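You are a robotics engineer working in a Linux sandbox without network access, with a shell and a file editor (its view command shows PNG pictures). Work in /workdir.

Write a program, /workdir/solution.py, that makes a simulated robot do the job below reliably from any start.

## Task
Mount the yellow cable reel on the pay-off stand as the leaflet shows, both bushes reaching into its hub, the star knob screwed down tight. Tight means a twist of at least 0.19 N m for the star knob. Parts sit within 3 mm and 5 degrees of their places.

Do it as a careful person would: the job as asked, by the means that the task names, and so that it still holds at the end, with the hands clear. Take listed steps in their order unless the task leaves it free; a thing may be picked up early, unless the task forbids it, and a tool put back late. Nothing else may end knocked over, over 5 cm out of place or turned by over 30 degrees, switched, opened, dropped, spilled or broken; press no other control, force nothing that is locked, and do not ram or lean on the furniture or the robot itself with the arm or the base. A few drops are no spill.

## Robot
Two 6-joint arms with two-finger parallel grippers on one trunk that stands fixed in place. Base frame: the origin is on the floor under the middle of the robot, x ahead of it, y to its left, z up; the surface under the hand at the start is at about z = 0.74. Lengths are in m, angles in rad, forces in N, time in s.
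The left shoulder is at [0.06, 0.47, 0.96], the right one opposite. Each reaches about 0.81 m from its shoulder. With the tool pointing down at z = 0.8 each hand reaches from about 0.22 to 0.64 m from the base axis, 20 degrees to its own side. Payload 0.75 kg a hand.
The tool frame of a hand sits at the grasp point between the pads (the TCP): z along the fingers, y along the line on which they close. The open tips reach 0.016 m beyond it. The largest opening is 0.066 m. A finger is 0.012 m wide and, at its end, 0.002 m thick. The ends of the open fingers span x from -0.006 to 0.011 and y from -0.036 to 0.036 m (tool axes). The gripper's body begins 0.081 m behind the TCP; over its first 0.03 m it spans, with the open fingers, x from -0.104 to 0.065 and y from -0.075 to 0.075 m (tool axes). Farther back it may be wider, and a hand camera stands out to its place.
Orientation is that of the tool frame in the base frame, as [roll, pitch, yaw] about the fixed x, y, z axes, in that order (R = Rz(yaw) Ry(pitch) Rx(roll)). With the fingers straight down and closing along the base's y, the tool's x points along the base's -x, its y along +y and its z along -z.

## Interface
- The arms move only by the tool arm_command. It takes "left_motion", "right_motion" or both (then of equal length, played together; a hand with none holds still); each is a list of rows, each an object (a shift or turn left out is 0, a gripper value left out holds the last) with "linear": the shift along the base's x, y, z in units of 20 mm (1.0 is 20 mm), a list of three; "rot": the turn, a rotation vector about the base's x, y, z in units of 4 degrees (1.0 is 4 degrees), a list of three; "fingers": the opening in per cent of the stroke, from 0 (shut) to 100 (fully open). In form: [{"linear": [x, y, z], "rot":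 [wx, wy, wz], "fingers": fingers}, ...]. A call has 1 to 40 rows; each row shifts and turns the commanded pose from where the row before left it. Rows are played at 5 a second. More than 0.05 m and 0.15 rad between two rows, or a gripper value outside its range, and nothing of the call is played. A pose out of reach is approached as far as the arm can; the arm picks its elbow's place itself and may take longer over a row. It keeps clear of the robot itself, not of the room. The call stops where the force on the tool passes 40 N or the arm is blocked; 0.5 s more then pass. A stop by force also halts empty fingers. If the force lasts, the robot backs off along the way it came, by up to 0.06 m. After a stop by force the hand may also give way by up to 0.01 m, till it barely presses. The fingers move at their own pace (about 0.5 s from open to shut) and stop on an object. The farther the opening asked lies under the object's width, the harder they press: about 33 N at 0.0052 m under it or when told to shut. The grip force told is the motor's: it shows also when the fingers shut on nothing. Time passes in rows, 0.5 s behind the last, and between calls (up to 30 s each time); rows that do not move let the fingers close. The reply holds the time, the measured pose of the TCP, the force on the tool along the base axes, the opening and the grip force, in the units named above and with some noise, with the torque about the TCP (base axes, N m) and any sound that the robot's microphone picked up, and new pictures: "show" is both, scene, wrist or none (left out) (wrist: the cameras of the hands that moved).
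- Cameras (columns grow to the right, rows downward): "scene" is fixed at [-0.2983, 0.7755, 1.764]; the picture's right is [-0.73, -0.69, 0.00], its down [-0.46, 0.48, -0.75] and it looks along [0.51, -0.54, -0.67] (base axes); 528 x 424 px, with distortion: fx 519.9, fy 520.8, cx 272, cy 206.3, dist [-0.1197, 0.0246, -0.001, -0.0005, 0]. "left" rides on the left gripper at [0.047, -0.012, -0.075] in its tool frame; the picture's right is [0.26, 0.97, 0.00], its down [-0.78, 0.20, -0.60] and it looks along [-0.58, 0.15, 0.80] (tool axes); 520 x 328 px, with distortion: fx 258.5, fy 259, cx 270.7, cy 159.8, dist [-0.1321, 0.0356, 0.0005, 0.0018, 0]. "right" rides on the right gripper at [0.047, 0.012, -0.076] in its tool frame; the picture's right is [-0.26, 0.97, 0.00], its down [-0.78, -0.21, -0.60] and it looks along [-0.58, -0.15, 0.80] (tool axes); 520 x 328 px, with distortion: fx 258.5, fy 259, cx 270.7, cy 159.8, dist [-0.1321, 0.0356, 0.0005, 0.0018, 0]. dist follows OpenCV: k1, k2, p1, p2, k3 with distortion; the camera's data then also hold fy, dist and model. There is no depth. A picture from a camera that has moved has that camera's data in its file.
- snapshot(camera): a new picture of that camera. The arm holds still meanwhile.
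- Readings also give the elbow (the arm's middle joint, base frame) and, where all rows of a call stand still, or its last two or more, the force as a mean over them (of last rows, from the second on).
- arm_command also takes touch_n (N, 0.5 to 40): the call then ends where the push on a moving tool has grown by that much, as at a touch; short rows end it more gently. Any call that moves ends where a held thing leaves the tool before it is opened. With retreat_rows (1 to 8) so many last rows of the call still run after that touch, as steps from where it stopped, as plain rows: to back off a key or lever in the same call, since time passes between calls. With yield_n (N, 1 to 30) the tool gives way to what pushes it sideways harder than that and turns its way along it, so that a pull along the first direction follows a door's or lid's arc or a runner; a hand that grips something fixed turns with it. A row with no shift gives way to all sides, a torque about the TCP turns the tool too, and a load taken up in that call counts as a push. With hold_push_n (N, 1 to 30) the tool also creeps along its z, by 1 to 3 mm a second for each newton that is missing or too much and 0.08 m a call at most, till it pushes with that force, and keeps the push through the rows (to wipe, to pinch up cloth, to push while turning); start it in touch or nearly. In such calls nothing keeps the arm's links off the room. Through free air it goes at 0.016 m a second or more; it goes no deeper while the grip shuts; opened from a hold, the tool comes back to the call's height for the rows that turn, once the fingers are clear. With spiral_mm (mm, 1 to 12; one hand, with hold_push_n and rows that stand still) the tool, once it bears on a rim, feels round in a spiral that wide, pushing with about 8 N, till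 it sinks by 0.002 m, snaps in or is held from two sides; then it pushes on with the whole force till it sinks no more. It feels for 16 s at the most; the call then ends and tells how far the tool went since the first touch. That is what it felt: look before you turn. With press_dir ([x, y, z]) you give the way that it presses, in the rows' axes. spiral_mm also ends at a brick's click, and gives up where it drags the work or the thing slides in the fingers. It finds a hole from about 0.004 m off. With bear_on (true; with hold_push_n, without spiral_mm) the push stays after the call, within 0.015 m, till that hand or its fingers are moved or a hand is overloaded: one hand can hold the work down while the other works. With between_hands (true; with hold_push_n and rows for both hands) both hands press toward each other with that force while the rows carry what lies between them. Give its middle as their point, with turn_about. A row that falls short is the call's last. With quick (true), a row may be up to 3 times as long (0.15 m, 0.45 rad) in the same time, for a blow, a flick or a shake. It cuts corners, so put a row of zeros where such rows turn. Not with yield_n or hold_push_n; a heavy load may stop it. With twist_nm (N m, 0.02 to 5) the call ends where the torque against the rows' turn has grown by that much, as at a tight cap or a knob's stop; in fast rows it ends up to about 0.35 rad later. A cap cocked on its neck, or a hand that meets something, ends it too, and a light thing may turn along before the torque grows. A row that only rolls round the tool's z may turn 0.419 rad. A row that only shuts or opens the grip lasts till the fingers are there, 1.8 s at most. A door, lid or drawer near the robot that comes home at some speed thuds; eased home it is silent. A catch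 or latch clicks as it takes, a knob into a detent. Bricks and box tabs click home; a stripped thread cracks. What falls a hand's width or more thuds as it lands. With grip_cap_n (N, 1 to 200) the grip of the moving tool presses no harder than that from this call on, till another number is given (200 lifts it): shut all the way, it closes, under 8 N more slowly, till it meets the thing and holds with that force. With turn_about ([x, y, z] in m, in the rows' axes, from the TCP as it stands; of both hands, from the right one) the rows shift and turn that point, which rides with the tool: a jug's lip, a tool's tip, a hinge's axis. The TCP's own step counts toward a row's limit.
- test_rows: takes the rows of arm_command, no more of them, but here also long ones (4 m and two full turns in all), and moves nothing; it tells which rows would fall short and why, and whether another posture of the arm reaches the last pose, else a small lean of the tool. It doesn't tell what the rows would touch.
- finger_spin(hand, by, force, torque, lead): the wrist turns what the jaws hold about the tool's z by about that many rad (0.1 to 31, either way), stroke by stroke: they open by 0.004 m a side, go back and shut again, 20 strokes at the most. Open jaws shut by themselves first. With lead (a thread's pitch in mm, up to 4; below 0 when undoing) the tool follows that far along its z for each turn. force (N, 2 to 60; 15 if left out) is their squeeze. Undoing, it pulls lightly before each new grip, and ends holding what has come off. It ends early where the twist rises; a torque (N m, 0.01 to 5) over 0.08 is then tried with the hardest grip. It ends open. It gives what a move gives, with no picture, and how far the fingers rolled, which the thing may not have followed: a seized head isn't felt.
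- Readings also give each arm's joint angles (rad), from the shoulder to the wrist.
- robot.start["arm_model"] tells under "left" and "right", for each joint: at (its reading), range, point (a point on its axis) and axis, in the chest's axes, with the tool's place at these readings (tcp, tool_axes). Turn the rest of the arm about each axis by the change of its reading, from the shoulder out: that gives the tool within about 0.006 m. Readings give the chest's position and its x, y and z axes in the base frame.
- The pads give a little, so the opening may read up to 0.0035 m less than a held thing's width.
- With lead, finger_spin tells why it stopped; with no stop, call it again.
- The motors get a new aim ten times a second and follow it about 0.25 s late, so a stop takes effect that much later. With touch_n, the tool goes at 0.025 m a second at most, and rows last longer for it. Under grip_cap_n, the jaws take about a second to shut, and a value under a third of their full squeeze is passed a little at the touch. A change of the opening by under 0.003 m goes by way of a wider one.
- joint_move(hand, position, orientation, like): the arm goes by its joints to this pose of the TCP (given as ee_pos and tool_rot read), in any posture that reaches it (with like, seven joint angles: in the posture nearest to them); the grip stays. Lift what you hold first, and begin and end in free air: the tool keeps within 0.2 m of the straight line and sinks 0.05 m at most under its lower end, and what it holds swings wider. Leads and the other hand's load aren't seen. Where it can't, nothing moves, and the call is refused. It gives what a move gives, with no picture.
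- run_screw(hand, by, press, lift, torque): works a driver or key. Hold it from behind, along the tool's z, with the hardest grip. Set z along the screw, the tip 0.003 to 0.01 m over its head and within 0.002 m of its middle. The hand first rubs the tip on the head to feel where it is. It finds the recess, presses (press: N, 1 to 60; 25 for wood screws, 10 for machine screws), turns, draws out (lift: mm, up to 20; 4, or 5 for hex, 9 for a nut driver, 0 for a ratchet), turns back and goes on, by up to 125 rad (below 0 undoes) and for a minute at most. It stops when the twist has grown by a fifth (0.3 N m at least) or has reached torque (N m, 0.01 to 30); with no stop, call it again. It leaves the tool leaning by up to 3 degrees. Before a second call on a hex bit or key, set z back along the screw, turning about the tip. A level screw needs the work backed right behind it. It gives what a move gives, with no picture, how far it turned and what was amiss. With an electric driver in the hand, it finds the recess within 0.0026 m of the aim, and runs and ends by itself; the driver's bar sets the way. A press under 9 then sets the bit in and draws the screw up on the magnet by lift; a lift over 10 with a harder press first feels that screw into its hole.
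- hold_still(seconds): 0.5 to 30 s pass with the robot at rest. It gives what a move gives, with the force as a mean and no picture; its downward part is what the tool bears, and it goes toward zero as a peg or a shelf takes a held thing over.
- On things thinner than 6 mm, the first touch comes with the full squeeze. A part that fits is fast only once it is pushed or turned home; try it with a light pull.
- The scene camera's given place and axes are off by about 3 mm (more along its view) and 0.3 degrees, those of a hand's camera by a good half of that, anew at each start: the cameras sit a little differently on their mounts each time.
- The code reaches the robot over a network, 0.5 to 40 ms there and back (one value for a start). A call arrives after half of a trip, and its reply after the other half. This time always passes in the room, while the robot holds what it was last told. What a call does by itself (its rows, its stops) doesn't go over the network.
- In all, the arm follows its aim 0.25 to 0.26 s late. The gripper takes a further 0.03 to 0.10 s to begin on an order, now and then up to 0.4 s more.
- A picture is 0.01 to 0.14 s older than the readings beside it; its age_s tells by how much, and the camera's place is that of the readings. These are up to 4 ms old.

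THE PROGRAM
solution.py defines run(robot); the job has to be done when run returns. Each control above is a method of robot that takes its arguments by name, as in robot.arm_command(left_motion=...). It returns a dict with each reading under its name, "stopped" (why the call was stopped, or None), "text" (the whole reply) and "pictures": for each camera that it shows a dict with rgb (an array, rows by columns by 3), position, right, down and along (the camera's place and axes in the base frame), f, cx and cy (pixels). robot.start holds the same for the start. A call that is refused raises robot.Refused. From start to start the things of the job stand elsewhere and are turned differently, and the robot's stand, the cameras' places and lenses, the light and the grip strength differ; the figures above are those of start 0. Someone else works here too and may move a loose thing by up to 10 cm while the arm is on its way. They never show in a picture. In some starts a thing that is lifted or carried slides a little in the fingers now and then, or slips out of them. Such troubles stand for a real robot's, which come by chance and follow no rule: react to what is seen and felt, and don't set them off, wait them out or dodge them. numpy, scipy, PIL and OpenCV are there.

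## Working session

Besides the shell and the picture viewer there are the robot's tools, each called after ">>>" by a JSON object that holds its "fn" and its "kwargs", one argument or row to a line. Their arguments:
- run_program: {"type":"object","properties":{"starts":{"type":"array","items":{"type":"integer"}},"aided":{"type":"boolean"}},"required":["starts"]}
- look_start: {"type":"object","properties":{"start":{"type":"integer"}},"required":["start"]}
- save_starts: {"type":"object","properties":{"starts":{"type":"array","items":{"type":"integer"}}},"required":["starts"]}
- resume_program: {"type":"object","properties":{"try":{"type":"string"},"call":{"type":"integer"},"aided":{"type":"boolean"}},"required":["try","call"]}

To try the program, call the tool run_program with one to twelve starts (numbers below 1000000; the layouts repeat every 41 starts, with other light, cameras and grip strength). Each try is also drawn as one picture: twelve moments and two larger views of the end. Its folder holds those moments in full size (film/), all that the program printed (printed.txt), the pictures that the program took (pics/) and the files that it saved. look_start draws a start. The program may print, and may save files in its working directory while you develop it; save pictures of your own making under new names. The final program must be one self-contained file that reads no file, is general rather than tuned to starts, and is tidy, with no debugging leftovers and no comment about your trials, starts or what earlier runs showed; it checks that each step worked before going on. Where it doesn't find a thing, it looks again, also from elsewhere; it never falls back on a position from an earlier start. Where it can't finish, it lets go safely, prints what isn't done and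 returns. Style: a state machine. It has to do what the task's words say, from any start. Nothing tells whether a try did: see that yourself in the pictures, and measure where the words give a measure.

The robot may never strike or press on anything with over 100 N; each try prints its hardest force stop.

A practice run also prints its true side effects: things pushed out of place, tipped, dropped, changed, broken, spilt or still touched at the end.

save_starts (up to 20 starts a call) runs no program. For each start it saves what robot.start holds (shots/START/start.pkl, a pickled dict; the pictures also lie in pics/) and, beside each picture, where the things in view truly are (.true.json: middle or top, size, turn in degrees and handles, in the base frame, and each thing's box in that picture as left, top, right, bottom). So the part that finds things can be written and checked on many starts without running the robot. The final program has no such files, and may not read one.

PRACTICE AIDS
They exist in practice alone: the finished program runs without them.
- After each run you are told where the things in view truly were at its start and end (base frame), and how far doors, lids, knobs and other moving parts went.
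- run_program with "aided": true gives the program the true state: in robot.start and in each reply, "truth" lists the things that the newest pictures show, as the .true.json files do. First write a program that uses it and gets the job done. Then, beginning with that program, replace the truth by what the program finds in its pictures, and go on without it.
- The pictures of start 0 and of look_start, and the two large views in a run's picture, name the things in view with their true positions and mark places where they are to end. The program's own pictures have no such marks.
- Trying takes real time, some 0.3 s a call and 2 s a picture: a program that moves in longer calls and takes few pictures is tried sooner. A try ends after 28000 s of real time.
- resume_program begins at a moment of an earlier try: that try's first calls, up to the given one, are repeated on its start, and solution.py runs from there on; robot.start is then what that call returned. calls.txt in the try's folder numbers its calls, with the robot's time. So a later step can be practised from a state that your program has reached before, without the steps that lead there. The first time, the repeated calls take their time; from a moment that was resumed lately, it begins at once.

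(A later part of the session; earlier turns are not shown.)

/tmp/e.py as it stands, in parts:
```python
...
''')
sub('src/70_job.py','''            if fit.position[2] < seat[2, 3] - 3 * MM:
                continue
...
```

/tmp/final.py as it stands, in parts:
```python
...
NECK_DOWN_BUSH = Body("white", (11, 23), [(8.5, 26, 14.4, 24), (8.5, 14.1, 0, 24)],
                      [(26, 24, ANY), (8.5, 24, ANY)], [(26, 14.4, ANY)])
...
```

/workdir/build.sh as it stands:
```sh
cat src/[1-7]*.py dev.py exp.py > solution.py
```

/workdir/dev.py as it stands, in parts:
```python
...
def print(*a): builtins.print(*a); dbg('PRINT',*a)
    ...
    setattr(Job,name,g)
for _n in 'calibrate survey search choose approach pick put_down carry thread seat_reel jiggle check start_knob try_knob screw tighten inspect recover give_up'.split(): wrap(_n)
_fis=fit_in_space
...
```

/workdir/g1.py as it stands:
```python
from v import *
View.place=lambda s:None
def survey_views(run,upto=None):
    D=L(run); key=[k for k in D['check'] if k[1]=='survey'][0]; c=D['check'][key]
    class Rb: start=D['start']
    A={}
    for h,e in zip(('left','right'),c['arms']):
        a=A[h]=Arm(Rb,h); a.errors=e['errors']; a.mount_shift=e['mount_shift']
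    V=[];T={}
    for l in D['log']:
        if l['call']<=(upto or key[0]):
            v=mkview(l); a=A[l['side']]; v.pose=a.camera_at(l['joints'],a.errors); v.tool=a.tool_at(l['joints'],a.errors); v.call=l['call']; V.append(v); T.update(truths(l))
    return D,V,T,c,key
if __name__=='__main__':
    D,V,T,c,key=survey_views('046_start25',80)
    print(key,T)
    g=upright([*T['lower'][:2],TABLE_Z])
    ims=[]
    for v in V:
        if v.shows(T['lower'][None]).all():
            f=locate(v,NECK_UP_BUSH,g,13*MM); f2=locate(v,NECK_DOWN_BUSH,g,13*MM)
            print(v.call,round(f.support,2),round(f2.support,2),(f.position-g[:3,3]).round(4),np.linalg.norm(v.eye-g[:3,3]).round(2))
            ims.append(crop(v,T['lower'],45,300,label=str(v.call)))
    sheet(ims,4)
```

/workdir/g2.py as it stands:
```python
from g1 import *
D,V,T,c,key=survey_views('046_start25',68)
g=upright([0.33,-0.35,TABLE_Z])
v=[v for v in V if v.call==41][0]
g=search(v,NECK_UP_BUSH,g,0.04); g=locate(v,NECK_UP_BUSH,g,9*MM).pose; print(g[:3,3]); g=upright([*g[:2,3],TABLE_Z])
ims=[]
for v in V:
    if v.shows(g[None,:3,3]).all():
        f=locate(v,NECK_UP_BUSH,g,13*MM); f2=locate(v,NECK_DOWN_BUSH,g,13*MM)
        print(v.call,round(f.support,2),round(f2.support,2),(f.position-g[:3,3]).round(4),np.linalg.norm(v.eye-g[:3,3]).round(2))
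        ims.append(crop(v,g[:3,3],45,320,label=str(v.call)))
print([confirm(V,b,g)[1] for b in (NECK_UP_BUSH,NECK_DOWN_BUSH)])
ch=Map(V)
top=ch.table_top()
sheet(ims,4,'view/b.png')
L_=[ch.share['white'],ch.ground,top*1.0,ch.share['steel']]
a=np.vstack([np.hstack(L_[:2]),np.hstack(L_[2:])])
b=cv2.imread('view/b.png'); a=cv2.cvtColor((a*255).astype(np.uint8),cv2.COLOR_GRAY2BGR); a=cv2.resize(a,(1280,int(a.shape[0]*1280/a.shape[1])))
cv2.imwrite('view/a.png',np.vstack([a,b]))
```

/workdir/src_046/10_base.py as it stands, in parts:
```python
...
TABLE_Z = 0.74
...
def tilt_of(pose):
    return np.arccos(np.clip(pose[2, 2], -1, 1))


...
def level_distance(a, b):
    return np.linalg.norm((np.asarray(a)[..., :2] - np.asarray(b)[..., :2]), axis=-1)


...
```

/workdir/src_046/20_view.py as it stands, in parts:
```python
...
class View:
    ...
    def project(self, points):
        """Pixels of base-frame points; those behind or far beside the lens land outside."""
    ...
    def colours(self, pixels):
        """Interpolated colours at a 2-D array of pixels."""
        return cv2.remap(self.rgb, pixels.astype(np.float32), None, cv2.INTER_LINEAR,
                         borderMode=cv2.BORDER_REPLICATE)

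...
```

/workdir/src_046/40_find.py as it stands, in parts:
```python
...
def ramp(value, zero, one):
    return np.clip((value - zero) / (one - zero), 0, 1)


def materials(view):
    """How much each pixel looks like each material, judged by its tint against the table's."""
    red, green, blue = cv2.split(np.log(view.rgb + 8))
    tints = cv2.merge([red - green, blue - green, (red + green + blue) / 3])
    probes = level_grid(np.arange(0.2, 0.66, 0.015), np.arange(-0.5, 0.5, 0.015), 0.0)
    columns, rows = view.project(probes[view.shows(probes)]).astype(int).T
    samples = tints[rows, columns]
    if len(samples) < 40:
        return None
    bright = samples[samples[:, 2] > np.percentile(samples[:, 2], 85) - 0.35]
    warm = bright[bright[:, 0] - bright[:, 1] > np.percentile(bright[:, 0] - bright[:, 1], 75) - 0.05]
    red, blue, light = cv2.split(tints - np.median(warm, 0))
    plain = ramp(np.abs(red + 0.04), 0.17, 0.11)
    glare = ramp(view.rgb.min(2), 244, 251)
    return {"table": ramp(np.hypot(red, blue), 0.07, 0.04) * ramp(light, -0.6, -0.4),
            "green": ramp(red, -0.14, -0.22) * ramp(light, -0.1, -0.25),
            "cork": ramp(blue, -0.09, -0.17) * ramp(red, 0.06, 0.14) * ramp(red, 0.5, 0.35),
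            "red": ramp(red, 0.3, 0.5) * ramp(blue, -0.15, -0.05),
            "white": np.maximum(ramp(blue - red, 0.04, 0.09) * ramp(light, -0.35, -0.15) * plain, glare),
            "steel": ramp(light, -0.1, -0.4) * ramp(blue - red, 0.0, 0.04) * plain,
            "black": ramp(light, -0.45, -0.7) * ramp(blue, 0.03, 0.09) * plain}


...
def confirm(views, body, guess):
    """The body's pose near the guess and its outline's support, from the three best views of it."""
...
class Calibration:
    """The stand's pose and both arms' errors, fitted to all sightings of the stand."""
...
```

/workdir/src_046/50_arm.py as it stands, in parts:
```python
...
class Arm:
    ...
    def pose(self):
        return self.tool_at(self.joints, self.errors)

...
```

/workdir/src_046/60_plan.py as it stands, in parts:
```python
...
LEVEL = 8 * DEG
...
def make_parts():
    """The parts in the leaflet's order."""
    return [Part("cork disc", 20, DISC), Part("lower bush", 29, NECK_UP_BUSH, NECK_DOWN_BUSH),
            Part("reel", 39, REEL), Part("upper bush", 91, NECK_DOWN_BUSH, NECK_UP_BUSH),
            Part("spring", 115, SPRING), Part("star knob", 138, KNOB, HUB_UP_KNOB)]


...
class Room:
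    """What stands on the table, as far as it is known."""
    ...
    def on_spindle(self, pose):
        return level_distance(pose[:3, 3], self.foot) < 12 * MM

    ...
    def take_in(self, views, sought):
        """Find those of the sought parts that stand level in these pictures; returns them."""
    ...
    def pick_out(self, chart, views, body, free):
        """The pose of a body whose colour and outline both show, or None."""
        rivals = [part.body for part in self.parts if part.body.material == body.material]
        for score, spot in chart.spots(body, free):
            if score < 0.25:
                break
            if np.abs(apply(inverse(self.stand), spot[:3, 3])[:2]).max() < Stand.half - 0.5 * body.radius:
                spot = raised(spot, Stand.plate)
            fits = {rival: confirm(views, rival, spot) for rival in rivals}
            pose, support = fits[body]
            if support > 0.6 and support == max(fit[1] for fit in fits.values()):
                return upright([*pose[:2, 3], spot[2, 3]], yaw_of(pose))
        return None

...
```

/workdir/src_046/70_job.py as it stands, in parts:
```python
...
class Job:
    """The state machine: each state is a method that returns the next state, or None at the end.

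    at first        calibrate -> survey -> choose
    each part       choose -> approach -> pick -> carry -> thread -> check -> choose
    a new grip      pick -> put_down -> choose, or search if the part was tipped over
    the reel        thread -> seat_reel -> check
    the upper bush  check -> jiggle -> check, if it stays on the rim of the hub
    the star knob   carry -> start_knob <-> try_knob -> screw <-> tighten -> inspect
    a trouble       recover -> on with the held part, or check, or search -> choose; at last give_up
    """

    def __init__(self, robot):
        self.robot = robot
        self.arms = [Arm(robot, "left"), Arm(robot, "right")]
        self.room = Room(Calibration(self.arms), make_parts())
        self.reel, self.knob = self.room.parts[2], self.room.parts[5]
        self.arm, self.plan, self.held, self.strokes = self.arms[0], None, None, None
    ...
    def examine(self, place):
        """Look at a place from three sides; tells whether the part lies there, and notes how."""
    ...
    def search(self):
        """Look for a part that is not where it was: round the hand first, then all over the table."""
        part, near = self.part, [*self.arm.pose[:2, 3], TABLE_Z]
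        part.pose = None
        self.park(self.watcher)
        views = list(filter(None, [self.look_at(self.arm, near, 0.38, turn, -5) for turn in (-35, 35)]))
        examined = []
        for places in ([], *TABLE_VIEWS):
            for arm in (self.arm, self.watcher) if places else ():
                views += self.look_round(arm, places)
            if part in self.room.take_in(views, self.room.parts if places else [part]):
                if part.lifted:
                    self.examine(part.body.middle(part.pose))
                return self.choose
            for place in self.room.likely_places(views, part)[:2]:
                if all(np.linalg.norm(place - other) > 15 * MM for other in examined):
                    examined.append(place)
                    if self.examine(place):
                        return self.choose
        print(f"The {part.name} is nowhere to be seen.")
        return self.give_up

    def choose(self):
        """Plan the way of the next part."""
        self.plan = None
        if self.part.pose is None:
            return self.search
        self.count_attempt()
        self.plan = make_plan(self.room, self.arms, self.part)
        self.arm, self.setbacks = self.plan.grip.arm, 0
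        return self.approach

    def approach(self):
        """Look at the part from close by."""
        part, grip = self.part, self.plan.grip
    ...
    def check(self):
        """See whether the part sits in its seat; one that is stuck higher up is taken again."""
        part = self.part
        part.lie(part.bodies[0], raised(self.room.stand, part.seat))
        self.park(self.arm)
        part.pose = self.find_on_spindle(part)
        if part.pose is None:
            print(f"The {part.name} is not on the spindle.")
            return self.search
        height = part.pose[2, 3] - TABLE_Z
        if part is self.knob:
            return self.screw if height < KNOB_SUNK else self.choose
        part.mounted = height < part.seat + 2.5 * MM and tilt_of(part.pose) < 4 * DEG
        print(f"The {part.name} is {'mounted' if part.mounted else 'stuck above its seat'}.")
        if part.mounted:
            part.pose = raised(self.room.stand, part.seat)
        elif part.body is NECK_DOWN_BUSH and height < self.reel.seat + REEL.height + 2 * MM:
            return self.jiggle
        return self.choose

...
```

```bash
cd /workdir; export MALLOC_TRIM_THRESHOLD_=1000000000 MALLOC_MMAP_THRESHOLD_=1000000000; sed -i "s#'src/#'#" /tmp/e.py; cat >> /tmp/e.py <<'E'
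sub('70_job.py','''                    if self.examine(place):
                        return self.choose
''','''                    if self.examine(place):
                        level = tilt_of(part.pose) < LEVEL and not part.upside_down
                        return self.judge if level and self.room.on_spindle(part.pose) else self.choose
''','''        """See whether the part sits in its seat; one that is stuck higher up is taken again."""
        part = self.part
''','''        """Look for the part on the spindle."""
        part = self.part
''','''            return self.search
        height = part.pose[2, 3] - TABLE_Z
''','''            return self.search
        return self.judge

    def judge(self):
        """See whether the part on the spindle sits in its seat; one that is stuck higher up is taken again."""
        part = self.part
        height = part.pose[2, 3] - TABLE_Z
''','''carry -> thread -> check -> choose''','''carry -> thread -> check -> judge -> choose''',
'''    the upper bush  check -> jiggle -> check''','''    the upper bush  judge -> jiggle -> check''',
'''or check, or search -> choose; at last give_up''','''or check, or search -> choose or judge; at last give_up''')
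E
python /tmp/e.py; python g2.py; cat > sv2.py <<'E'
# bush discrimination over all logged surveys
from g1 import *
for run in sys.argv[1:]:
  for d in sorted(glob.glob(f'runs/{run}*')):
    if not os.path.exists(d+'/log.pkl'): continue
    try: D,V,T,c,key=survey_views(d[5:])
    except IndexError: continue
    cal=Calibration([]); cal.stand=c['stand']; R=Room(cal,make_parts()); found=R.take_in(V,R.parts)
    out=[]
    for p in R.parts:
        n=p.name.split()[0] if 'bush' in p.name else p.name.split()[-1]
        out.append(n[:2]+('--' if p not in found else '%.0f'%(1e3*level_distance(p.pose[:3,3],T[n])) if n in T else '?'))
        if 'bush' in p.name and p in found: out[-1]+='(%.2f/%.2f)'%tuple(confirm(V,b,p.pose)[1] for b in p.bodies)
    print(d[5:],*out,flush=True)
E
(time python sv2.py 046 045 > /tmp/a.txt) & python sv2.py 044 039 > /tmp/b.txt; wait; cat /tmp/a.txt /tmp/b.txt
```

```text
[ 0.37491953 -0.36977309  0.7404937 ]
37 0.61 0.49 [-0.0004  0.0018  0.0003] 0.42
41 0.68 0.69 [-0.      0.      0.0005] 0.39
52 0.96 0.57 [ 0.0012 -0.0033  0.    ] 0.56
[np.float64(0.6395205567941877), np.float64(0.6625834188678772)]
046_start206 di5 lo6(0.86/0.69) re7 up8(0.93/0.37) sp7 kn7
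046_start207 di1 lo1(0.91/0.63) re1 up3(0.93/0.35) sp1 kn4
046_start208 di3 lo4(0.95/0.50) re5 up4(0.91/0.29) sp5 kn4
046_start211 di0 lo2(0.91/0.57) re2 up2(0.87/0.42) sp1 kn2
046_start213 di2 lo3(0.88/0.55) re2 up4(0.89/0.33) sp1 kn3
046_start223 di10 lo10(0.92/0.53) re9 up10(0.95/0.35) sp9 kn9
046_start224 di4 lo3(0.88/0.61) re4 up3(0.96/0.44) sp3 kn3
046_start227 di7 lo6(0.89/0.61) re6 up6(0.94/0.35) sp2 kn4
046_start230 di? lo?(0.91/0.61) re? up?(0.90/0.41) sp? kn?
046_start231 di1 lo3(0.93/0.65) re4 up0(0.93/0.45) sp2 kn1
046_start25 di? lo-- re? up?(0.91/0.36) sp? kn?
045_start164 di8 lo8(0.91/0.48) re9 up8(0.89/0.46) sp9 kn7
045_start166 di2 lo1(0.89/0.62) re2 up3(0.94/0.38) sp1 kn4
045_start168 di4 lo5(0.85/0.55) re2 up4(0.89/0.31) sp5 kn4
045_start173 di1 lo2(0.86/0.52) re3 up2(0.85/0.28) sp3 kn2
045_start175 di5 lo3(0.92/0.54) re3 up4(0.88/0.32) sp6 kn6
045_start176 di3 lo3(0.94/0.46) re2 up3(1.00/0.42) sp3 kn2
045_start180 di7 lo7(0.87/0.58) re8 up10(0.84/0.42) sp8 kn10
045_start181 di5 lo5(0.86/0.56) re4 up7(0.92/0.29) sp6 kn6
044_start123 di8 lo7(0.93/0.52) re8 up7(0.90/0.35) sp8 kn6
044_start124 di4 lo5(0.81/0.67) re8 up6(0.93/0.37) sp7 kn6
044_start127 di4 lo6(0.87/0.61) re1 up4(0.90/0.38) sp5 kn4
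044_start129 di1 lo2(0.88/0.62) re3 up2(0.85/0.52) sp1 kn2
044_start130 di3 lo3(0.97/0.44) re3 up3(0.93/0.36) sp3 kn3
044_start132 di1 lo2(0.88/0.52) re3 up2(0.89/0.36) sp3 kn2
044_start139 di7 lo7(0.85/0.56) re9 up10(0.86/0.43) sp8 kn9
039_start41 di8 lo8(0.88/0.54) re9 up7(0.89/0.40) sp9 kn7
039_start45 di4 lo5(0.91/0.57) re1 up4(0.91/0.41) sp5 kn4
039_start46 di4 lo1(0.85/0.59) re5 up3(0.85/0.38) sp4 kn4
039_start48 di2 lo3(0.98/0.48) re4 up2(0.92/0.53) sp3 kn2
039_start49 di1 lo2(0.86/0.55) re3 up2(0.87/0.32) sp1 kn2
039_start50 di2 lo3(0.89/0.52) re3 up2(0.86/0.34) sp3 kn3
039_start52 di5 lo3(0.90/0.56) re3 up4(0.86/0.32) sp5 kn7
039_start53 di2 lo2(0.94/0.50) re2 up3(0.96/0.46) sp2 kn2
039_start54 di? lo?(0.97/0.57) re? up?(0.91/0.46) sp? kn?
039_start55 di? lo?(0.94/0.79) re? up?(0.92/0.45) sp? kn?
039_start56 di? lo?(0.90/0.60) re? up?(0.92/0.34) sp? kn?
039_start58 di5 lo5(0.90/0.58) re4 up8(0.94/0.35) sp6 kn5
real	0m54.340s
user	0m53.362s
sys	0m0.556s
```

```bash
cd /workdir; export MALLOC_TRIM_THRESHOLD_=1000000000 MALLOC_MMAP_THRESHOLD_=1000000000; cat > /tmp/e.py <<'E'
import sys; sys.path.insert(0,'/workdir'); from ed import sub
sub('20_view.py','''def glare_of(rgb):
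    return ramp(rgb.min(-1), 244, 251)


''','','''        return glare_of(self.colours(self.project(points)[None])[0])''','''        return ramp(self.colours(self.project(points)[None])[0].min(1), 228, 246)''','0.6 * shape.pale','0.7 * shape.pale')
sub('40_find.py','''    glare = glare_of(view.rgb)
''','''    glare = ramp(view.rgb.min(2), 244, 251)
''')
E
python /tmp/e.py; python g2.py; (time python sv2.py 046 045 > /tmp/a.txt) & python sv2.py 044 039 > /tmp/b.txt; wait; cat /tmp/a.txt /tmp/b.txt | awk '{print $1,$3,$5}' | paste - - 
```

```text
[ 0.37491953 -0.36977309  0.7404937 ]
37 0.71 0.55 [-0.0004  0.0018  0.0003] 0.42
41 0.76 0.74 [-0.      0.      0.0005] 0.39
52 0.96 0.57 [ 0.0012 -0.0033  0.    ] 0.56
[np.float64(0.7326640166716412), np.float64(0.7154032021326575)]
046_start206 lo6(0.86/0.69) up8(0.93/0.37)	046_start207 lo1(0.91/0.63) up3(0.93/0.35)
046_start208 lo4(0.95/0.51) up4(0.91/0.30)	046_start211 lo2(0.91/0.57) up2(0.87/0.42)
046_start213 lo3(0.88/0.55) up4(0.89/0.37)	046_start223 lo10(0.92/0.53) up10(0.95/0.35)
046_start224 lo3(0.88/0.61) up3(0.96/0.44)	046_start227 lo6(0.89/0.61) up6(0.94/0.35)
046_start230 lo?(0.91/0.61) up?(0.90/0.41)	046_start231 lo3(0.93/0.66) up0(0.93/0.47)
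046_start25 lo?(0.74/0.71) up?(0.91/0.38)	045_start164 lo8(0.91/0.48) up8(0.89/0.51)
045_start166 lo1(0.89/0.62) up3(0.94/0.40)	045_start168 lo5(0.85/0.55) up4(0.89/0.37)
045_start173 lo2(0.86/0.52) up2(0.85/0.33)	045_start175 lo3(0.93/0.54) up4(0.88/0.33)
045_start176 lo3(0.94/0.46) up3(1.00/0.42)	045_start180 lo7(0.87/0.58) up10(0.84/0.45)
045_start181 lo5(0.86/0.56) up7(0.92/0.29)	044_start123 lo7(0.93/0.52) up7(0.90/0.35)
044_start124 lo5(0.81/0.67) up6(0.93/0.39)	044_start127 lo6(0.89/0.63) up4(0.90/0.43)
044_start129 lo2(0.91/0.64) up2(0.86/0.56)	044_start130 lo3(0.97/0.44) up3(0.93/0.38)
044_start132 lo2(0.88/0.52) up2(0.89/0.44)	044_start139 lo7(0.85/0.56) up10(0.87/0.49)
039_start41 lo8(0.88/0.54) up7(0.89/0.40)	039_start45 lo5(0.91/0.57) up4(0.91/0.42)
039_start46 lo1(0.85/0.60) up3(0.85/0.40)	039_start48 lo3(0.98/0.48) up2(0.92/0.57)
039_start49 lo2(0.86/0.55) up2(0.87/0.35)	039_start50 lo3(0.90/0.53) up2(0.86/0.40)
039_start52 lo3(0.90/0.56) up4(0.86/0.32)	039_start53 lo2(0.94/0.50) up3(0.96/0.46)
039_start54 lo?(0.97/0.57) up?(0.91/0.53)	039_start55 lo?(0.94/0.79) up?(0.92/0.47)
039_start56 lo?(0.90/0.60) up?(0.92/0.40)	039_start58 lo5(0.90/0.58) up8(0.94/0.35)
real	0m53.571s
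user	0m53.124s
sys	0m0.258s
```

```bash
cd /workdir; export MALLOC_TRIM_THRESHOLD_=1000000000 MALLOC_MMAP_THRESHOLD_=1000000000; cat > /tmp/e.py <<'E'
import sys; sys.path.insert(0,'/workdir'); from ed import sub
sub('60_plan.py','''            if support > 0.6 and support == max(fit[1] for fit in fits.values()):
''','''            # The plain outline of a bush with its neck down also fits one with its neck up fairly well.
            winner = max(rivals, key=lambda rival: fits[rival][1] - 0.12 * (rival is NECK_DOWN_BUSH))
            if support > 0.6 and winner is body:
''')
E
python /tmp/e.py; (python sv.py old > /tmp/a.txt) & python sv2.py 046 039 > /tmp/b.txt; wait; cat /tmp/a.txt | paste - -; cat /tmp/b.txt | awk '{print $1,$3,$5}' | paste - - ; echo 'RESUME=[]' > exp.py; sed -i 's/jiggle check start_knob/jiggle check judge start_knob/' dev.py; sh build.sh; cat src/[1-7]*.py > /tmp/final.py; python lint.py /tmp/final.py
```

```text
1 di5 lo6 re5 up7 sp7 kn7 leaf True	2 di2 lo1 re4 up2 sp2 kn2 leaf True
3 di3 lo3 re6 up3 sp4 kn5 leaf True	4 di5 lo8 re1 up6 sp1 kn5 leaf True
5 di2 lo0 re4 up1 sp2 kn2 leaf True	6 di1 lo3 re2 up2 sp2 kn3 leaf True
7 di4 lo4 re3 up3 sp3 kn4 leaf True	8 di5 lo5 re5 up5 sp4 kn6 leaf True
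9 di2 lo3 re4 up2 sp3 kn3 leaf True	10 di3 lo4 re5 up5 sp4 kn5 leaf True
11 di3 lo4 re6 up4 sp6 kn7 leaf True	12 di2 lo2 re1 up2 sp3 kn2 leaf True
13 di? lo? re? up? sp? kn? leaf True	14 di? lo? re? up? sp? kn? leaf True
15 di? lo? re? up? sp? kn? leaf True	16 di7 lo8 re8 up10 sp6 kn10 leaf True
17 di7 lo9 re5 up8 sp7 kn6 leaf True	18 di13 lo10 re8 up12 sp10 kn10 leaf True
046_start206 lo6(0.86/0.69) up8(0.93/0.37)	046_start207 lo1(0.91/0.63) up3(0.93/0.35)
046_start208 lo4(0.95/0.51) up4(0.91/0.30)	046_start211 lo2(0.91/0.57) up2(0.87/0.42)
046_start213 lo3(0.88/0.55) up4(0.89/0.37)	046_start223 lo10(0.92/0.53) up10(0.95/0.35)
046_start224 lo3(0.88/0.61) up3(0.96/0.44)	046_start227 lo6(0.89/0.61) up6(0.94/0.35)
046_start230 lo?(0.91/0.61) up?(0.90/0.41)	046_start231 lo3(0.93/0.66) up0(0.93/0.47)
046_start25 lo?(0.74/0.71) up?(0.91/0.38)	039_start41 lo8(0.88/0.54) up7(0.89/0.40)
039_start45 lo5(0.91/0.57) up4(0.91/0.42)	039_start46 lo1(0.85/0.60) up3(0.85/0.40)
039_start48 lo3(0.98/0.48) up2(0.92/0.57)	039_start49 lo2(0.86/0.55) up2(0.87/0.35)
039_start50 lo3(0.90/0.53) up2(0.86/0.40)	039_start52 lo3(0.90/0.56) up4(0.86/0.32)
039_start53 lo2(0.94/0.50) up3(0.96/0.46)	039_start54 lo?(0.97/0.57) up?(0.91/0.53)
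039_start55 lo?(0.94/0.79) up?(0.92/0.47)	039_start56 lo?(0.90/0.60) up?(0.92/0.40)
039_start58 lo5(0.90/0.58) up8(0.94/0.35)	
unused local outline eye
```

```bash
cd /workdir; cat src/10_base.py src/50_arm.py
```

```text
"""Mount the cable reel on its pay-off stand and screw the star knob tight.

The leaflet's order on the spindle, from below: cork disc, bush with its neck up, reel, bush with
its neck down, spring, star knob. Things are found in the hands' pictures by their colours and then
measured by fitting their outlines; pictures of the stand also calibrate both arms. One hand carries
each part onto the spindle while the other watches from the side. Job is the state machine.
"""
from collections import namedtuple
from functools import partial
from itertools import islice, product, takewhile

import cv2
import numpy as np
from scipy.ndimage import gaussian_filter1d

MM = 1e-3
DEG = np.pi / 180
UP = np.array([0.0, 0.0, 1.0])
TABLE_Z = 0.74


# ---------------------------------------------------------------- poses

def rotation(vector):
    return cv2.Rodrigues(np.asarray(vector, float))[0]


def rotation_vector(matrix):
    skew = 0.5 * (matrix - matrix.T)[[2, 0, 1], [1, 2, 0]]
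    sine, cosine = np.linalg.norm(skew), 0.5 * (np.trace(matrix) - 1)
    if cosine < -0.99:
        return cv2.Rodrigues(np.ascontiguousarray(matrix))[0].ravel()
    return skew * np.arctan2(sine, cosine) / max(sine, 1e-12)


def make_pose(position=(0, 0, 0), axes=np.eye(3)):
    """A 4 x 4 pose; the axes (columns) are made exactly orthonormal."""
    u, _, v = np.linalg.svd(axes)
    pose = np.eye(4)
    pose[:3, :3], pose[:3, 3] = u @ v, position
    return pose


def upright(position, yaw=0.0):
    return make_pose(position, rotation(UP * yaw))


def inverse(pose):
    return np.linalg.inv(pose)


def apply(pose, points):
    return np.asarray(points) @ pose[:3, :3].T + pose[:3, 3]


def nudged(pose, step):
    """The pose turned by step[:3] about its own origin and shifted by step[3:]."""
    out = pose.copy()
    out[:3, :3] = rotation(step[:3]) @ pose[:3, :3]
    out[:3, 3] += step[3:]
    return out


def raised(pose, height):
    return nudged(pose, np.r_[0, 0, 0, 0, 0, height])


def step_between(start, goal):
    """The step with nudged(start, step) == goal."""
    return np.r_[rotation_vector(goal[:3, :3] @ start[:3, :3].T), goal[:3, 3] - start[:3, 3]]


def yaw_of(pose):
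    return np.arctan2(pose[1, 0], pose[0, 0])


def tilt_of(pose):
    return np.arccos(np.clip(pose[2, 2], -1, 1))


def tipping_of(pose):
    """The pose without its spin: at its place, with the least turn that takes the vertical to its z."""
    hinge = np.cross(UP, pose[:3, 2])
    return make_pose(pose[:3, 3], rotation(hinge * tilt_of(pose) / max(np.linalg.norm(hinge), 1e-9)))


def spin_of(pose):
    return yaw_of(inverse(tipping_of(pose)) @ pose)


def wrapped(angle, period=2 * np.pi):
    return (angle + period / 2) % period - period / 2


def heading(angle):
    return np.stack([np.cos(angle), np.sin(angle), 0 * angle], -1)


def level_distance(a, b):
    return np.linalg.norm((np.asarray(a)[..., :2] - np.asarray(b)[..., :2]), axis=-1)


def tool_axes(yaw, lean=0.0):
    """Fingers down, then leaning so that they point toward the heading yaw."""
    return rotation(UP * yaw) @ rotation([0, -lean, 0]) @ np.diag([-1.0, 1.0, -1.0])


# ---------------------------------------------------------------- arms

class Trouble(Exception):
    """A step did not come out as planned."""


class Chain:
    """The six joints of an arm, from the model that the robot gives."""

    def __init__(self, model, chest):
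        self.used = [i for i, axis in enumerate(model["axis"]) if np.linalg.norm(axis) > 0.5]
        axes = np.array(model["axis"])[self.used] @ chest[:3, :3].T
        self.axes = axes / np.linalg.norm(axes, axis=1)[:, None]
        self.points = apply(chest, np.array(model["point"])[self.used])
        self.at = np.array(model["at"])[self.used]
        self.home = chest @ make_pose(model["tcp"], np.array(model["tool_axes"]).T)
        self.low, self.high = np.array(model["range"])[self.used].T
        self.shoulder = self.points[1]

    def forward(self, joints):
        """The tool's pose and the Jacobian (turn, then shift) at these joint angles."""
        turn, shift = np.eye(3), np.zeros(3)
        axes, points = np.empty((6, 3)), np.empty((6, 3))
        for i, change in enumerate(joints - self.at):
            axes[i], points[i] = turn @ self.axes[i], turn @ self.points[i] + shift
            turn = turn @ rotation(self.axes[i] * change)
            shift = points[i] - turn @ self.points[i]
        pose = np.eye(4)
        pose[:3, :3], pose[:3, 3] = turn @ self.home[:3, :3], turn @ self.home[:3, 3] + shift
        return pose, np.vstack([axes.T, np.cross(axes, pose[:3, 3] - points).T])

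    def solve(self, goal, joints):
        """Joint angles near the given ones that reach the goal, or None."""
        for _ in range(30):
            pose, jacobian = self.forward(joints)
            miss = step_between(pose, goal)
            if np.abs(miss).max() < 1e-6:
                return joints
            step = np.linalg.solve(jacobian.T @ jacobian + 1e-7 * np.eye(6), jacobian.T @ miss)
            joints = joints + step * min(1.0, 0.4 / np.abs(step).max())
            joints[2] = max(joints[2], ELBOW_STRAIGHT + 0.01)
        return None


ELBOW_STRAIGHT = 0.197
# Friction holds each joint back from its command by about this much.
DEAD_BAND = np.array([0.10, 0.75, 0.40, 0.12, 0.15, 0.14]) * DEG
# How far off the readings may be: joints, camera turn and shift, foot of the arm.
ERROR_SPREAD = np.r_[np.array([2, 1, 1, 3, 3, 2]) * DEG, [0.3 * DEG] * 3, [0.7 * MM] * 3, [3 * MM] * 3]
# An upward force on the tool beyond this is more than the joints' friction.
BEARING_FORCE = 6
FULL_OPENING = 66 * MM
WRIST = np.array([0, 0, -0.2])
ROW_TIME, ROW_SHIFT, ROW_TURN = 0.2, 0.049, 0.148
PATH_TURN = 0.13


def rows_for(step):
    """The fewest equal rows that make this turn and shift."""
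    count = int(max(np.linalg.norm(step[:3]) / ROW_TURN, np.linalg.norm(step[3:]) / ROW_SHIFT)) + 1
    return [{"linear": (step[3:] / count / 0.02).tolist(), "rot": (step[:3] / count / (4 * DEG)).tolist()}] * count


def line(start, goal, speed):
    """Poses, one a row, that lead straight to the goal at about this speed (m/s)."""
    step = step_between(start, goal)
    count = int(max(np.linalg.norm(step[3:]) / (speed * ROW_TIME), np.linalg.norm(step[:3]) / PATH_TURN)) + 1
    return [nudged(start, step * (k + 1) / count) for k in range(count)]


def finger_row(opening):
    return {"fingers": 100 * min(opening / FULL_OPENING, 1.0)}


class HandView(View):
    """A picture from a hand, with the readings that go with it."""

    def __init__(self, picture, arm):
        super().__init__(picture, None, opening=arm.opening)
        self.arm, self.joints = arm, arm.joints
        self.place()

    def place(self):
        """Put the camera where the present calibration has it."""
        self.pose = self.arm.camera_at(self.joints, self.arm.errors)
        self.tool = self.arm.tool_at(self.joints, self.arm.errors)

    def shift(self, correction):
        self.pose, self.tool = correction @ self.pose, correction @ self.tool


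class Arm:
    """One arm. All poses are true ones: the readings corrected by the estimated errors."""

    def __init__(self, robot, side):
        self.robot, self.side = robot, side
        start = robot.start
        chest = make_pose(start["chest position"], np.array(start["chest axes"]).T)
        self.chain = Chain(start["arm_model"][side], chest)
        self.errors = np.zeros(len(ERROR_SPREAD))
        self.take(start)
        self.aim = self.joints
        self.told_mount = inverse(self.chain.forward(self.joints)[0]) @ camera_pose(start["pictures"][side])
        self.mount_information = np.eye(3) / (2 * MM) ** 2
        self.mount_shift = np.zeros(3)
        self.measure_mount(start["pictures"][side])
        self.laden = False

    def take(self, reply):
        """Store a reply's readings; the joints are refined from the finer tool pose."""
        roll, pitch, yaw = reply[self.side + "_tool_rot"]
        axes = rotation(UP * yaw) @ rotation([0, pitch, 0]) @ rotation([roll, 0, 0])
        told = np.array(reply[self.side + "_joint angles"])[self.chain.used]
        self.joints = self.refined(told, make_pose(reply[self.side + "_ee_pos"], axes))
        self.opening = reply[self.side + "_gripper_width"]
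        self.force = np.array(reply[self.side + "_ft_force"])
        self.torque = np.array(reply[self.side + "_torque"])
        self.stopped = reply["stopped"]

    def refined(self, joints, told_pose):
        pose, jacobian = self.chain.forward(joints)
        weight = np.array([0.3, 0.3, 0.3, 1, 1, 1])
        a, b = jacobian * weight[:, None], step_between(pose, told_pose) * weight
        return joints + np.linalg.solve(a.T @ a + 1e-4 * np.eye(6), a.T @ b)

    def tool_at(self, joints, errors):
        return nudged(self.chain.forward(joints + errors[:6])[0], np.r_[0, 0, 0, errors[12:]])

    def camera_at(self, joints, errors):
        mount = nudged(self.told_mount, errors[6:12] + np.r_[0, 0, 0, self.mount_shift])
        return self.tool_at(joints, errors) @ mount

    @property
    def pose(self):
        return self.tool_at(self.joints, self.errors)

    @property
    def band(self):
        return DEAD_BAND * [1, 1.35 if self.laden else 1, 1, 1, 1, 1]

    def lead(self):
        """How far the joints' command is ahead of them, as far as friction can account for it."""
        return np.clip(self.aim - self.joints, -self.band, self.band)

    def joints_for(self, goal, near):
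        """The joint readings at which the tool is truly at the goal, or None."""
        joints = self.chain.solve(nudged(goal, np.r_[0, 0, 0, -self.errors[12:]]), near + self.errors[:6])
        return None if joints is None else joints - self.errors[:6]

    def bearing(self, point):
        offset = np.asarray(point)[:2] - self.chain.shoulder[:2]
        return np.arctan2(offset[1], offset[0])

    def radius(self, points):
        return level_distance(points, self.chain.shoulder)

    def stretch(self, goal):
        return np.linalg.norm(apply(goal, WRIST) - self.chain.shoulder)

    def reaches(self, goal, bend=25 * DEG):
        """Whether the goal is reached with a bent elbow and the wrist clear of its limits."""
        if not 0.2 < self.stretch(goal) < 0.61:
            return False
        wrist = apply(goal, WRIST)
        waist = self.bearing(wrist) * self.chain.axes[0, 2]
        roll = wrapped(yaw_of(goal) + np.pi - self.bearing(wrist))
        joints = self.joints_for(goal, np.array([waist, 0.4, 1.4, 0, 1.2, -roll * self.chain.axes[0, 2]]))
        return (joints is not None and joints[2] > ELBOW_STRAIGHT + bend and joints[4] > 0.3
                and abs(joints[3]) < 1.4 and np.all(joints > self.chain.low + 0.1)
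                and np.all(joints < self.chain.high - 0.1))

    def command(self, rows, **options):
        self.take(self.robot.arm_command(**{self.side + "_motion": rows}, **options))
        if self.stopped or "hold_push_n" in options:
            self.aim = self.joints

    def follow(self, path, rest=0, fingers=None, free=True, **options):
        """Play tool poses, one a row, leading each joint by its dead band.

        In free air a stop is a trouble, and what the arm misses is made up for in its next
        move; against something (free is False) neither holds.
        """
        start, joints, aim = self.joints, self.joints, self.aim
        lag, sense = self.lead(), np.zeros(6)
        rows = [] if fingers is None else [finger_row(fingers)]
        for goal in path:
            ahead = self.joints_for(goal, joints)
            if ahead is None:
                raise Trouble(f"the {self.side} hand cannot reach a pose on its way")
            sense = np.where(np.abs(ahead - joints) > 0.03 * DEG, np.sign(ahead - joints), sense)
            joints, before = ahead, self.chain.forward(aim)[0]
            aim = ahead + np.where(sense == 0, lag, sense * self.band)
            rows += rows_for(step_between(before, self.chain.forward(aim)[0]))
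        rows += [{}] * rest
        for first in range(0, len(rows), 40):
            self.command(rows[first:first + 40], **options)
            if self.stopped and free:
                raise Trouble(f"the {self.side} arm was stopped: {self.stopped}")
            if self.stopped:
                return
        self.aim = aim
        if free:
            moved = self.joints - start
            lag = np.where(sense == 0, np.sign(moved), sense) * self.band
            self.aim = self.joints + np.where(np.abs(moved) > 0.1 * DEG, lag, self.lead())

    def move(self, goal, speed, **options):
        self.follow(line(self.pose, goal, speed), **options)

    def rise(self, goal, speed):
        """Lift the tool to the goal; where the arm is too short for that, it leans outward."""
        outward = np.r_[heading(self.bearing(goal[:3, 3]) - np.pi / 2) * DEG, 0, 0, 0]
        goals = [nudged(goal, outward * lean) for lean in range(30)]
        self.move(next((pose for pose in goals if self.stretch(pose) < 0.598), goal), speed)

    def settle(self, goal, within, slack, held=np.eye(4), tries=5):
        """Correct until the tool, or the pose held in it, is within and slack of its goal.

        within counts sideways and slack in height. The shoulder and the elbow stick most,
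        so they are left alone where the other joints will do; a laden shoulder is never raised.
        """
        allowed = np.r_[[1.2 * DEG] * 3, within, within, slack]
        weight = np.array([1, 1, 1, 3, 3, 1])
        for _ in range(tries):
            now = self.pose
            miss = step_between(now @ held, goal @ held) / allowed
            if max(np.linalg.norm(miss[:3]), np.linalg.norm(miss[3:5]), abs(miss[5])) < 1:
                return
            jacobian = self.chain.forward(self.joints + self.errors[:6])[1]
            jacobian[3:] += np.cross(jacobian[:3].T, now[:3, :3] @ held[:3, 3]).T
            jacobian = jacobian / allowed[:, None]
            for used in ([0, 3, 4, 5], [0, 2, 3, 4, 5], [0, 1, 2, 3, 4, 5]):
                step = np.zeros(6)
                step[used] = np.linalg.lstsq(jacobian[:, used] * weight[:, None], miss * weight, rcond=None)[0]
                if step[1] >= 0 or not self.laden:
                    change = step
                if np.abs(miss - jacobian @ change).max() < 0.6:
                    break
            self.follow([self.tool_at(self.joints + 0.8 * change, self.errors)], rest=1)

    def ease_off(self):
        """Raise the command bit by bit while the fingertips bear on something."""
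        for _ in range(4):
            if self.force[2] > BEARING_FORCE:
                self.command(rows_for(np.r_[0, 0, 0, 1.5 * MM * UP]) + [{}])

    def grip(self, opening, **options):
        self.command([finger_row(opening)], **options)

    def look(self):
        """A picture from this hand at rest."""
        reply = self.robot.arm_command(**{self.side + "_motion": [{}]}, show="wrist")
        self.take(reply)
        picture = reply["pictures"].get(self.side) or self.robot.snapshot(camera=self.side)["pictures"][self.side]
        if self.opening > FULL_OPENING - 2 * MM:
            self.measure_mount(picture)
        return HandView(picture, self)

    def measure_mount(self, picture):
        """Find how the camera sits on its mount from the open fingers in its picture."""
        view = View(picture, nudged(self.told_mount, np.r_[0, 0, 0, self.mount_shift]))
        known = np.trace(self.mount_information) > 1e8
        spans = (2.5, 1.5) if known else (16, 10, 6, 3, 1.5)
        fit = align(view, Fingers(self.opening), np.eye(4), [1e-6] * 3 + [3 * MM] * 3, spans)
        if fit.support > 0.6:
            self.mount_information += fit.information[3:, 3:]
            self.mount_shift -= np.linalg.solve(self.mount_information, fit.information[3:, 3:] @ fit.position)
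```

>>> {"fn": "run_program", "kwargs": {
  "starts": [25,215,259,260,261,266,267,269,270,273,274,275],
  "aided": true
}}

```text
start 25: the program ran to its end; ended at 662 s after 373 calls; force stops 0; side effects: none; picture: runs/047_start25/film.png
truly, at the start (base frame, m): 
truly, at the end (base frame, m): yellow cable reel middle [0.547, -0.03, 0.812], turned -64.0 degrees; flanged bush middle [0.547, -0.03, 0.843], turned -50.0 degrees; brake spring middle [0.547, -0.03, 0.866], turned 116.0 degrees; star knob middle [0.547, -0.03, 0.89], turned 118.0 degrees
The cork disc is mounted.
The lower bush is mounted.
The reel is mounted.
The upper bush is mounted.
The spring is mounted.
The star knob is turned down with a twist of 0.86 N m.
The reel is mounted and the star knob is tight.

start 215: the program ran to its end; ended at 715 s after 405 calls; force stops 0; side effects: none; picture: runs/047_start215/film.png
truly, at the start (base frame, m): cork brake disc middle [0.466, -0.239, 0.744], turned -7.0 degrees; flanged bush middle [0.337, -0.29, 0.752], turned -123.0 degrees; yellow cable reel middle [0.476, 0.315, 0.773], turned 90.0 degrees; flanged bush middle [0.538, -0.099, 0.752], turned -101.0 degrees; brake spring middle [0.303, -0.164, 0.751], turned -86.0 degrees; star knob middle [0.392, -0.086, 0.752], turned -171.0 degrees
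truly, at the end (base frame, m): yellow cable reel middle [0.498, 0.07, 0.812], turned 59.0 degrees; flanged bush middle [0.497, 0.07, 0.843], turned -51.0 degrees; brake spring middle [0.497, 0.07, 0.866], turned -45.0 degrees; star knob middle [0.497, 0.07, 0.89], turned -177.0 degrees
The cork disc is mounted.
The lower bush is mounted.
The reel is mounted.
The upper bush is stuck above its seat.
The upper bush is mounted.
The spring is mounted.
The star knob is turned down with a twist of 0.62 N m.
The reel is mounted and the star knob is tight.

start 259: the program ran to its end; ended at 576 s after 330 calls; force stops 0; side effects: none; picture: runs/047_start259/film.png
truly, at the start (base frame, m): 
truly, at the end (base frame, m): yellow cable reel middle [0.397, -0.03, 0.812], turned 117.0 degrees; flanged bush middle [0.397, -0.03, 0.843], turned -48.0 degrees; brake spring middle [0.398, -0.03, 0.866], turned 61.0 degrees; star knob middle [0.397, -0.03, 0.89], turned -142.0 degrees
The cork disc is mounted.
The lower bush is mounted.
The reel is mounted.
The upper bush is stuck above its seat.
The upper bush is mounted.
The spring is mounted.
The star knob is turned down with a twist of 0.92 N m.
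The reel is mounted and the star knob is tight.

start 260: the program ran to its end; ended at 592 s after 341 calls; force stops 0; side effects: none; picture: runs/047_start260/film.png
truly, at the start (base frame, m): 
truly, at the end (base frame, m): yellow cable reel middle [0.397, 0.07, 0.812], turned -167.0 degrees; flanged bush middle [0.397, 0.07, 0.843], turned -19.0 degrees; brake spring middle [0.398, 0.07, 0.866], turned 74.0 degrees; star knob middle [0.397, 0.07, 0.89], turned -65.0 degrees; orbit crank middle [0.377, -0.815, 0.753], turned -90.0 degrees
The cork disc is mounted.
The lower bush is mounted.
Trouble: the reel is not where it was.
The reel is mounted.
The upper bush is mounted.
The spring is mounted.
Trouble: the star knob is not between the fingers.
The star knob is turned down with a twist of 0.61 N m.
The reel is mounted and the star knob is tight.

start 261: the program ran to its end; ended at 562 s after 315 calls; force stops 0; side effects: none; picture: runs/047_start261/film.png
truly, at the start (base frame, m): 
truly, at the end (base frame, m): yellow cable reel middle [0.448, -0.08, 0.812], turned -86.0 degrees; flanged bush middle [0.447, -0.08, 0.843], turned -86.0 degrees; brake spring middle [0.447, -0.079, 0.866], turned -83.0 degrees; star knob middle [0.447, -0.08, 0.89], turned -30.0 degrees
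The cork disc is mounted.
The lower bush is mounted.
The reel is mounted.
The upper bush is mounted.
The spring is mounted.
The star knob is turned down with a twist of 0.79 N m.
The reel is mounted and the star knob is tight.

start 266: the program ran to its end; ended at 609 s after 357 calls; force stops 0; side effects: none; picture: runs/047_start266/film.png
truly, at the start (base frame, m): cork brake disc middle [0.268, 0.145, 0.744], turned -128.0 degrees; flanged bush middle [0.31, -0.036, 0.752], turned 38.0 degrees; yellow cable reel middle [0.43, 0.246, 0.773], turned -98.0 degrees; flanged bush middle [0.38, -0.227, 0.752], turned -73.0 degrees; brake spring middle [0.285, -0.207, 0.751], turned 136.0 degrees; star knob middle [0.643, -0.137, 0.752], turned -11.0 degrees
truly, at the end (base frame, m): yellow cable reel middle [0.448, 0.019, 0.812], turned -94.0 degrees; flanged bush middle [0.447, 0.02, 0.843], turned -21.0 degrees; brake spring middle [0.447, 0.02, 0.866], turned 88.0 degrees; star knob middle [0.447, 0.02, 0.89], turned 8.0 degrees
The cork disc is mounted.
The lower bush is mounted.
The reel is mounted.
The upper bush is stuck above its seat.
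The upper bush is mounted.
The spring is mounted.
The star knob is turned down with a twist of 0.65 N m.
The reel is mounted and the star knob is tight.

start 267: the program ran to its end; ended at 547 s after 303 calls; force stops 0; side effects: none; picture: runs/047_start267/film.png
truly, at the start (base frame, m): 
truly, at the end (base frame, m): yellow cable reel middle [0.447, 0.07, 0.812], turned 29.0 degrees; flanged bush middle [0.447, 0.07, 0.843], turned -107.0 degrees; brake spring middle [0.447, 0.069, 0.866], turned 75.0 degrees; star knob middle [0.447, 0.07, 0.89], turned -31.0 degrees; orbit crank middle [0.427, -0.815, 0.753], turned -90.0 degrees
The cork disc is mounted.
The lower bush is mounted.
The reel is mounted.
Trouble: the upper bush is not where it was.
The upper bush is mounted.
The spring is mounted.
The star knob is turned down with a twist of 0.67 N m.
The reel is mounted and the star knob is tight.

start 269: the program ran to its end; ended at 614 s after 368 calls; force stops 0; side effects: none; picture: runs/047_start269/film.png
truly, at the start (base frame, m): cork brake disc middle [0.293, -0.299, 0.744], turned -55.0 degrees; flanged bush middle [0.505, -0.242, 0.752], turned -37.0 degrees; yellow cable reel middle [0.406, 0.326, 0.773], turned -84.0 degrees; flanged bush middle [0.397, -0.095, 0.752], turned -96.0 degrees; brake spring middle [0.369, -0.187, 0.751], turned -75.0 degrees; star knob middle [0.276, -0.055, 0.752], turned 46.0 degrees
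truly, at the end (base frame, m): yellow cable reel middle [0.447, 0.019, 0.812], turned -83.0 degrees; flanged bush middle [0.447, 0.02, 0.843], turned -136.0 degrees; brake spring middle [0.447, 0.02, 0.866], turned -93.0 degrees; star knob middle [0.447, 0.02, 0.89], turned 85.0 degrees
Trouble: the cork disc is not where it was.
The cork disc is mounted.
The lower bush is mounted.
The reel is mounted.
The upper bush is stuck above its seat.
The upper bush is mounted.
The spring is mounted.
The star knob is turned down with a twist of 0.64 N m.
The reel is mounted and the star knob is tight.

start 270: the program ran to its end; ended at 553 s after 304 calls; force stops 0; side effects: none; picture: runs/047_start270/film.png
truly, at the start (base frame, m): 
truly, at the end (base frame, m): yellow cable reel middle [0.396, 0.02, 0.812], turned -82.0 degrees; flanged bush middle [0.397, 0.02, 0.843], turned -112.0 degrees; brake spring middle [0.397, 0.02, 0.866], turned 158.0 degrees; star knob middle [0.397, 0.02, 0.89], turned 100.0 degrees
The cork disc is mounted.
The lower bush is mounted.
The reel is mounted.
The upper bush is mounted.
The spring is mounted.
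The star knob is turned down with a twist of 0.61 N m.
The reel is mounted and the star knob is tight.

start 273: the program ran to its end; ended at 635 s after 370 calls; force stops 0; side effects: none; picture: runs/047_start273/film.png
truly, at the start (base frame, m): 
truly, at the end (base frame, m): yellow cable reel middle [0.448, -0.029, 0.812], turned 151.0 degrees; flanged bush middle [0.447, -0.03, 0.843], turned -53.0 degrees; brake spring middle [0.447, -0.03, 0.866], turned 33.0 degrees; star knob middle [0.447, -0.03, 0.89], turned 153.0 degrees
The cork disc is mounted.
The lower bush is mounted.
Trouble: the left arm was stopped: stopped in row 10 (left hand): the held thing left the tool; the commanded pose is now the measured one.
The reel is not on the spindle.
The reel is mounted.
The upper bush is stuck above its seat.
The upper bush is mounted.
The spring is mounted.
The star knob is turned down with a twist of 0.67 N m.
The reel is mounted and the star knob is tight.

start 274: the program ran to its end; ended at 724 s after 420 calls; force stops 0; side effects: none; picture: runs/047_start274/film.png
truly, at the start (base frame, m): 
truly, at the end (base frame, m): yellow cable reel middle [0.547, -0.08, 0.812], turned 77.0 degrees; flanged bush middle [0.547, -0.08, 0.843], turned -35.0 degrees; brake spring middle [0.547, -0.08, 0.866], turned -52.0 degrees; star knob middle [0.547, -0.08, 0.89], turned -96.0 degrees
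The cork disc is mounted.
The lower bush is mounted.
Trouble: the fingers do not get down to the reel.
The reel is mounted.
The upper bush is mounted.
The spring is mounted.
The star knob is turned down with a twist of 0.89 N m.
The reel is mounted and the star knob is tight.

start 275: the program ran to its end; ended at 559 s after 321 calls; force stops 0; side effects: none; picture: runs/047_start275/film.png
truly, at the start (base frame, m): cork brake disc middle [0.361, -0.293, 0.744], turned -131.0 degrees; flanged bush middle [0.283, -0.385, 0.752], turned 78.0 degrees; yellow cable reel middle [0.442, 0.291, 0.773], turned 35.0 degrees; flanged bush middle [0.376, -0.192, 0.752], turned -103.0 degrees; brake spring middle [0.54, -0.107, 0.751], turned 141.0 degrees; star knob middle [0.589, -0.229, 0.752], turned 68.0 degrees
truly, at the end (base frame, m): yellow cable reel middle [0.398, 0.02, 0.812], turned 7.0 degrees; flanged bush middle [0.397, 0.02, 0.843], turned -121.0 degrees; brake spring middle [0.397, 0.019, 0.866], turned 164.0 degrees; star knob middle [0.397, 0.02, 0.89], turned 100.0 degrees
The cork disc is mounted.
The lower bush is mounted.
The reel is mounted.
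The upper bush is mounted.
Trouble: the spring is not where it was.
The spring is mounted.
The star knob is turned down with a twist of 0.68 N m.
The reel is mounted and the star knob is tight.
```

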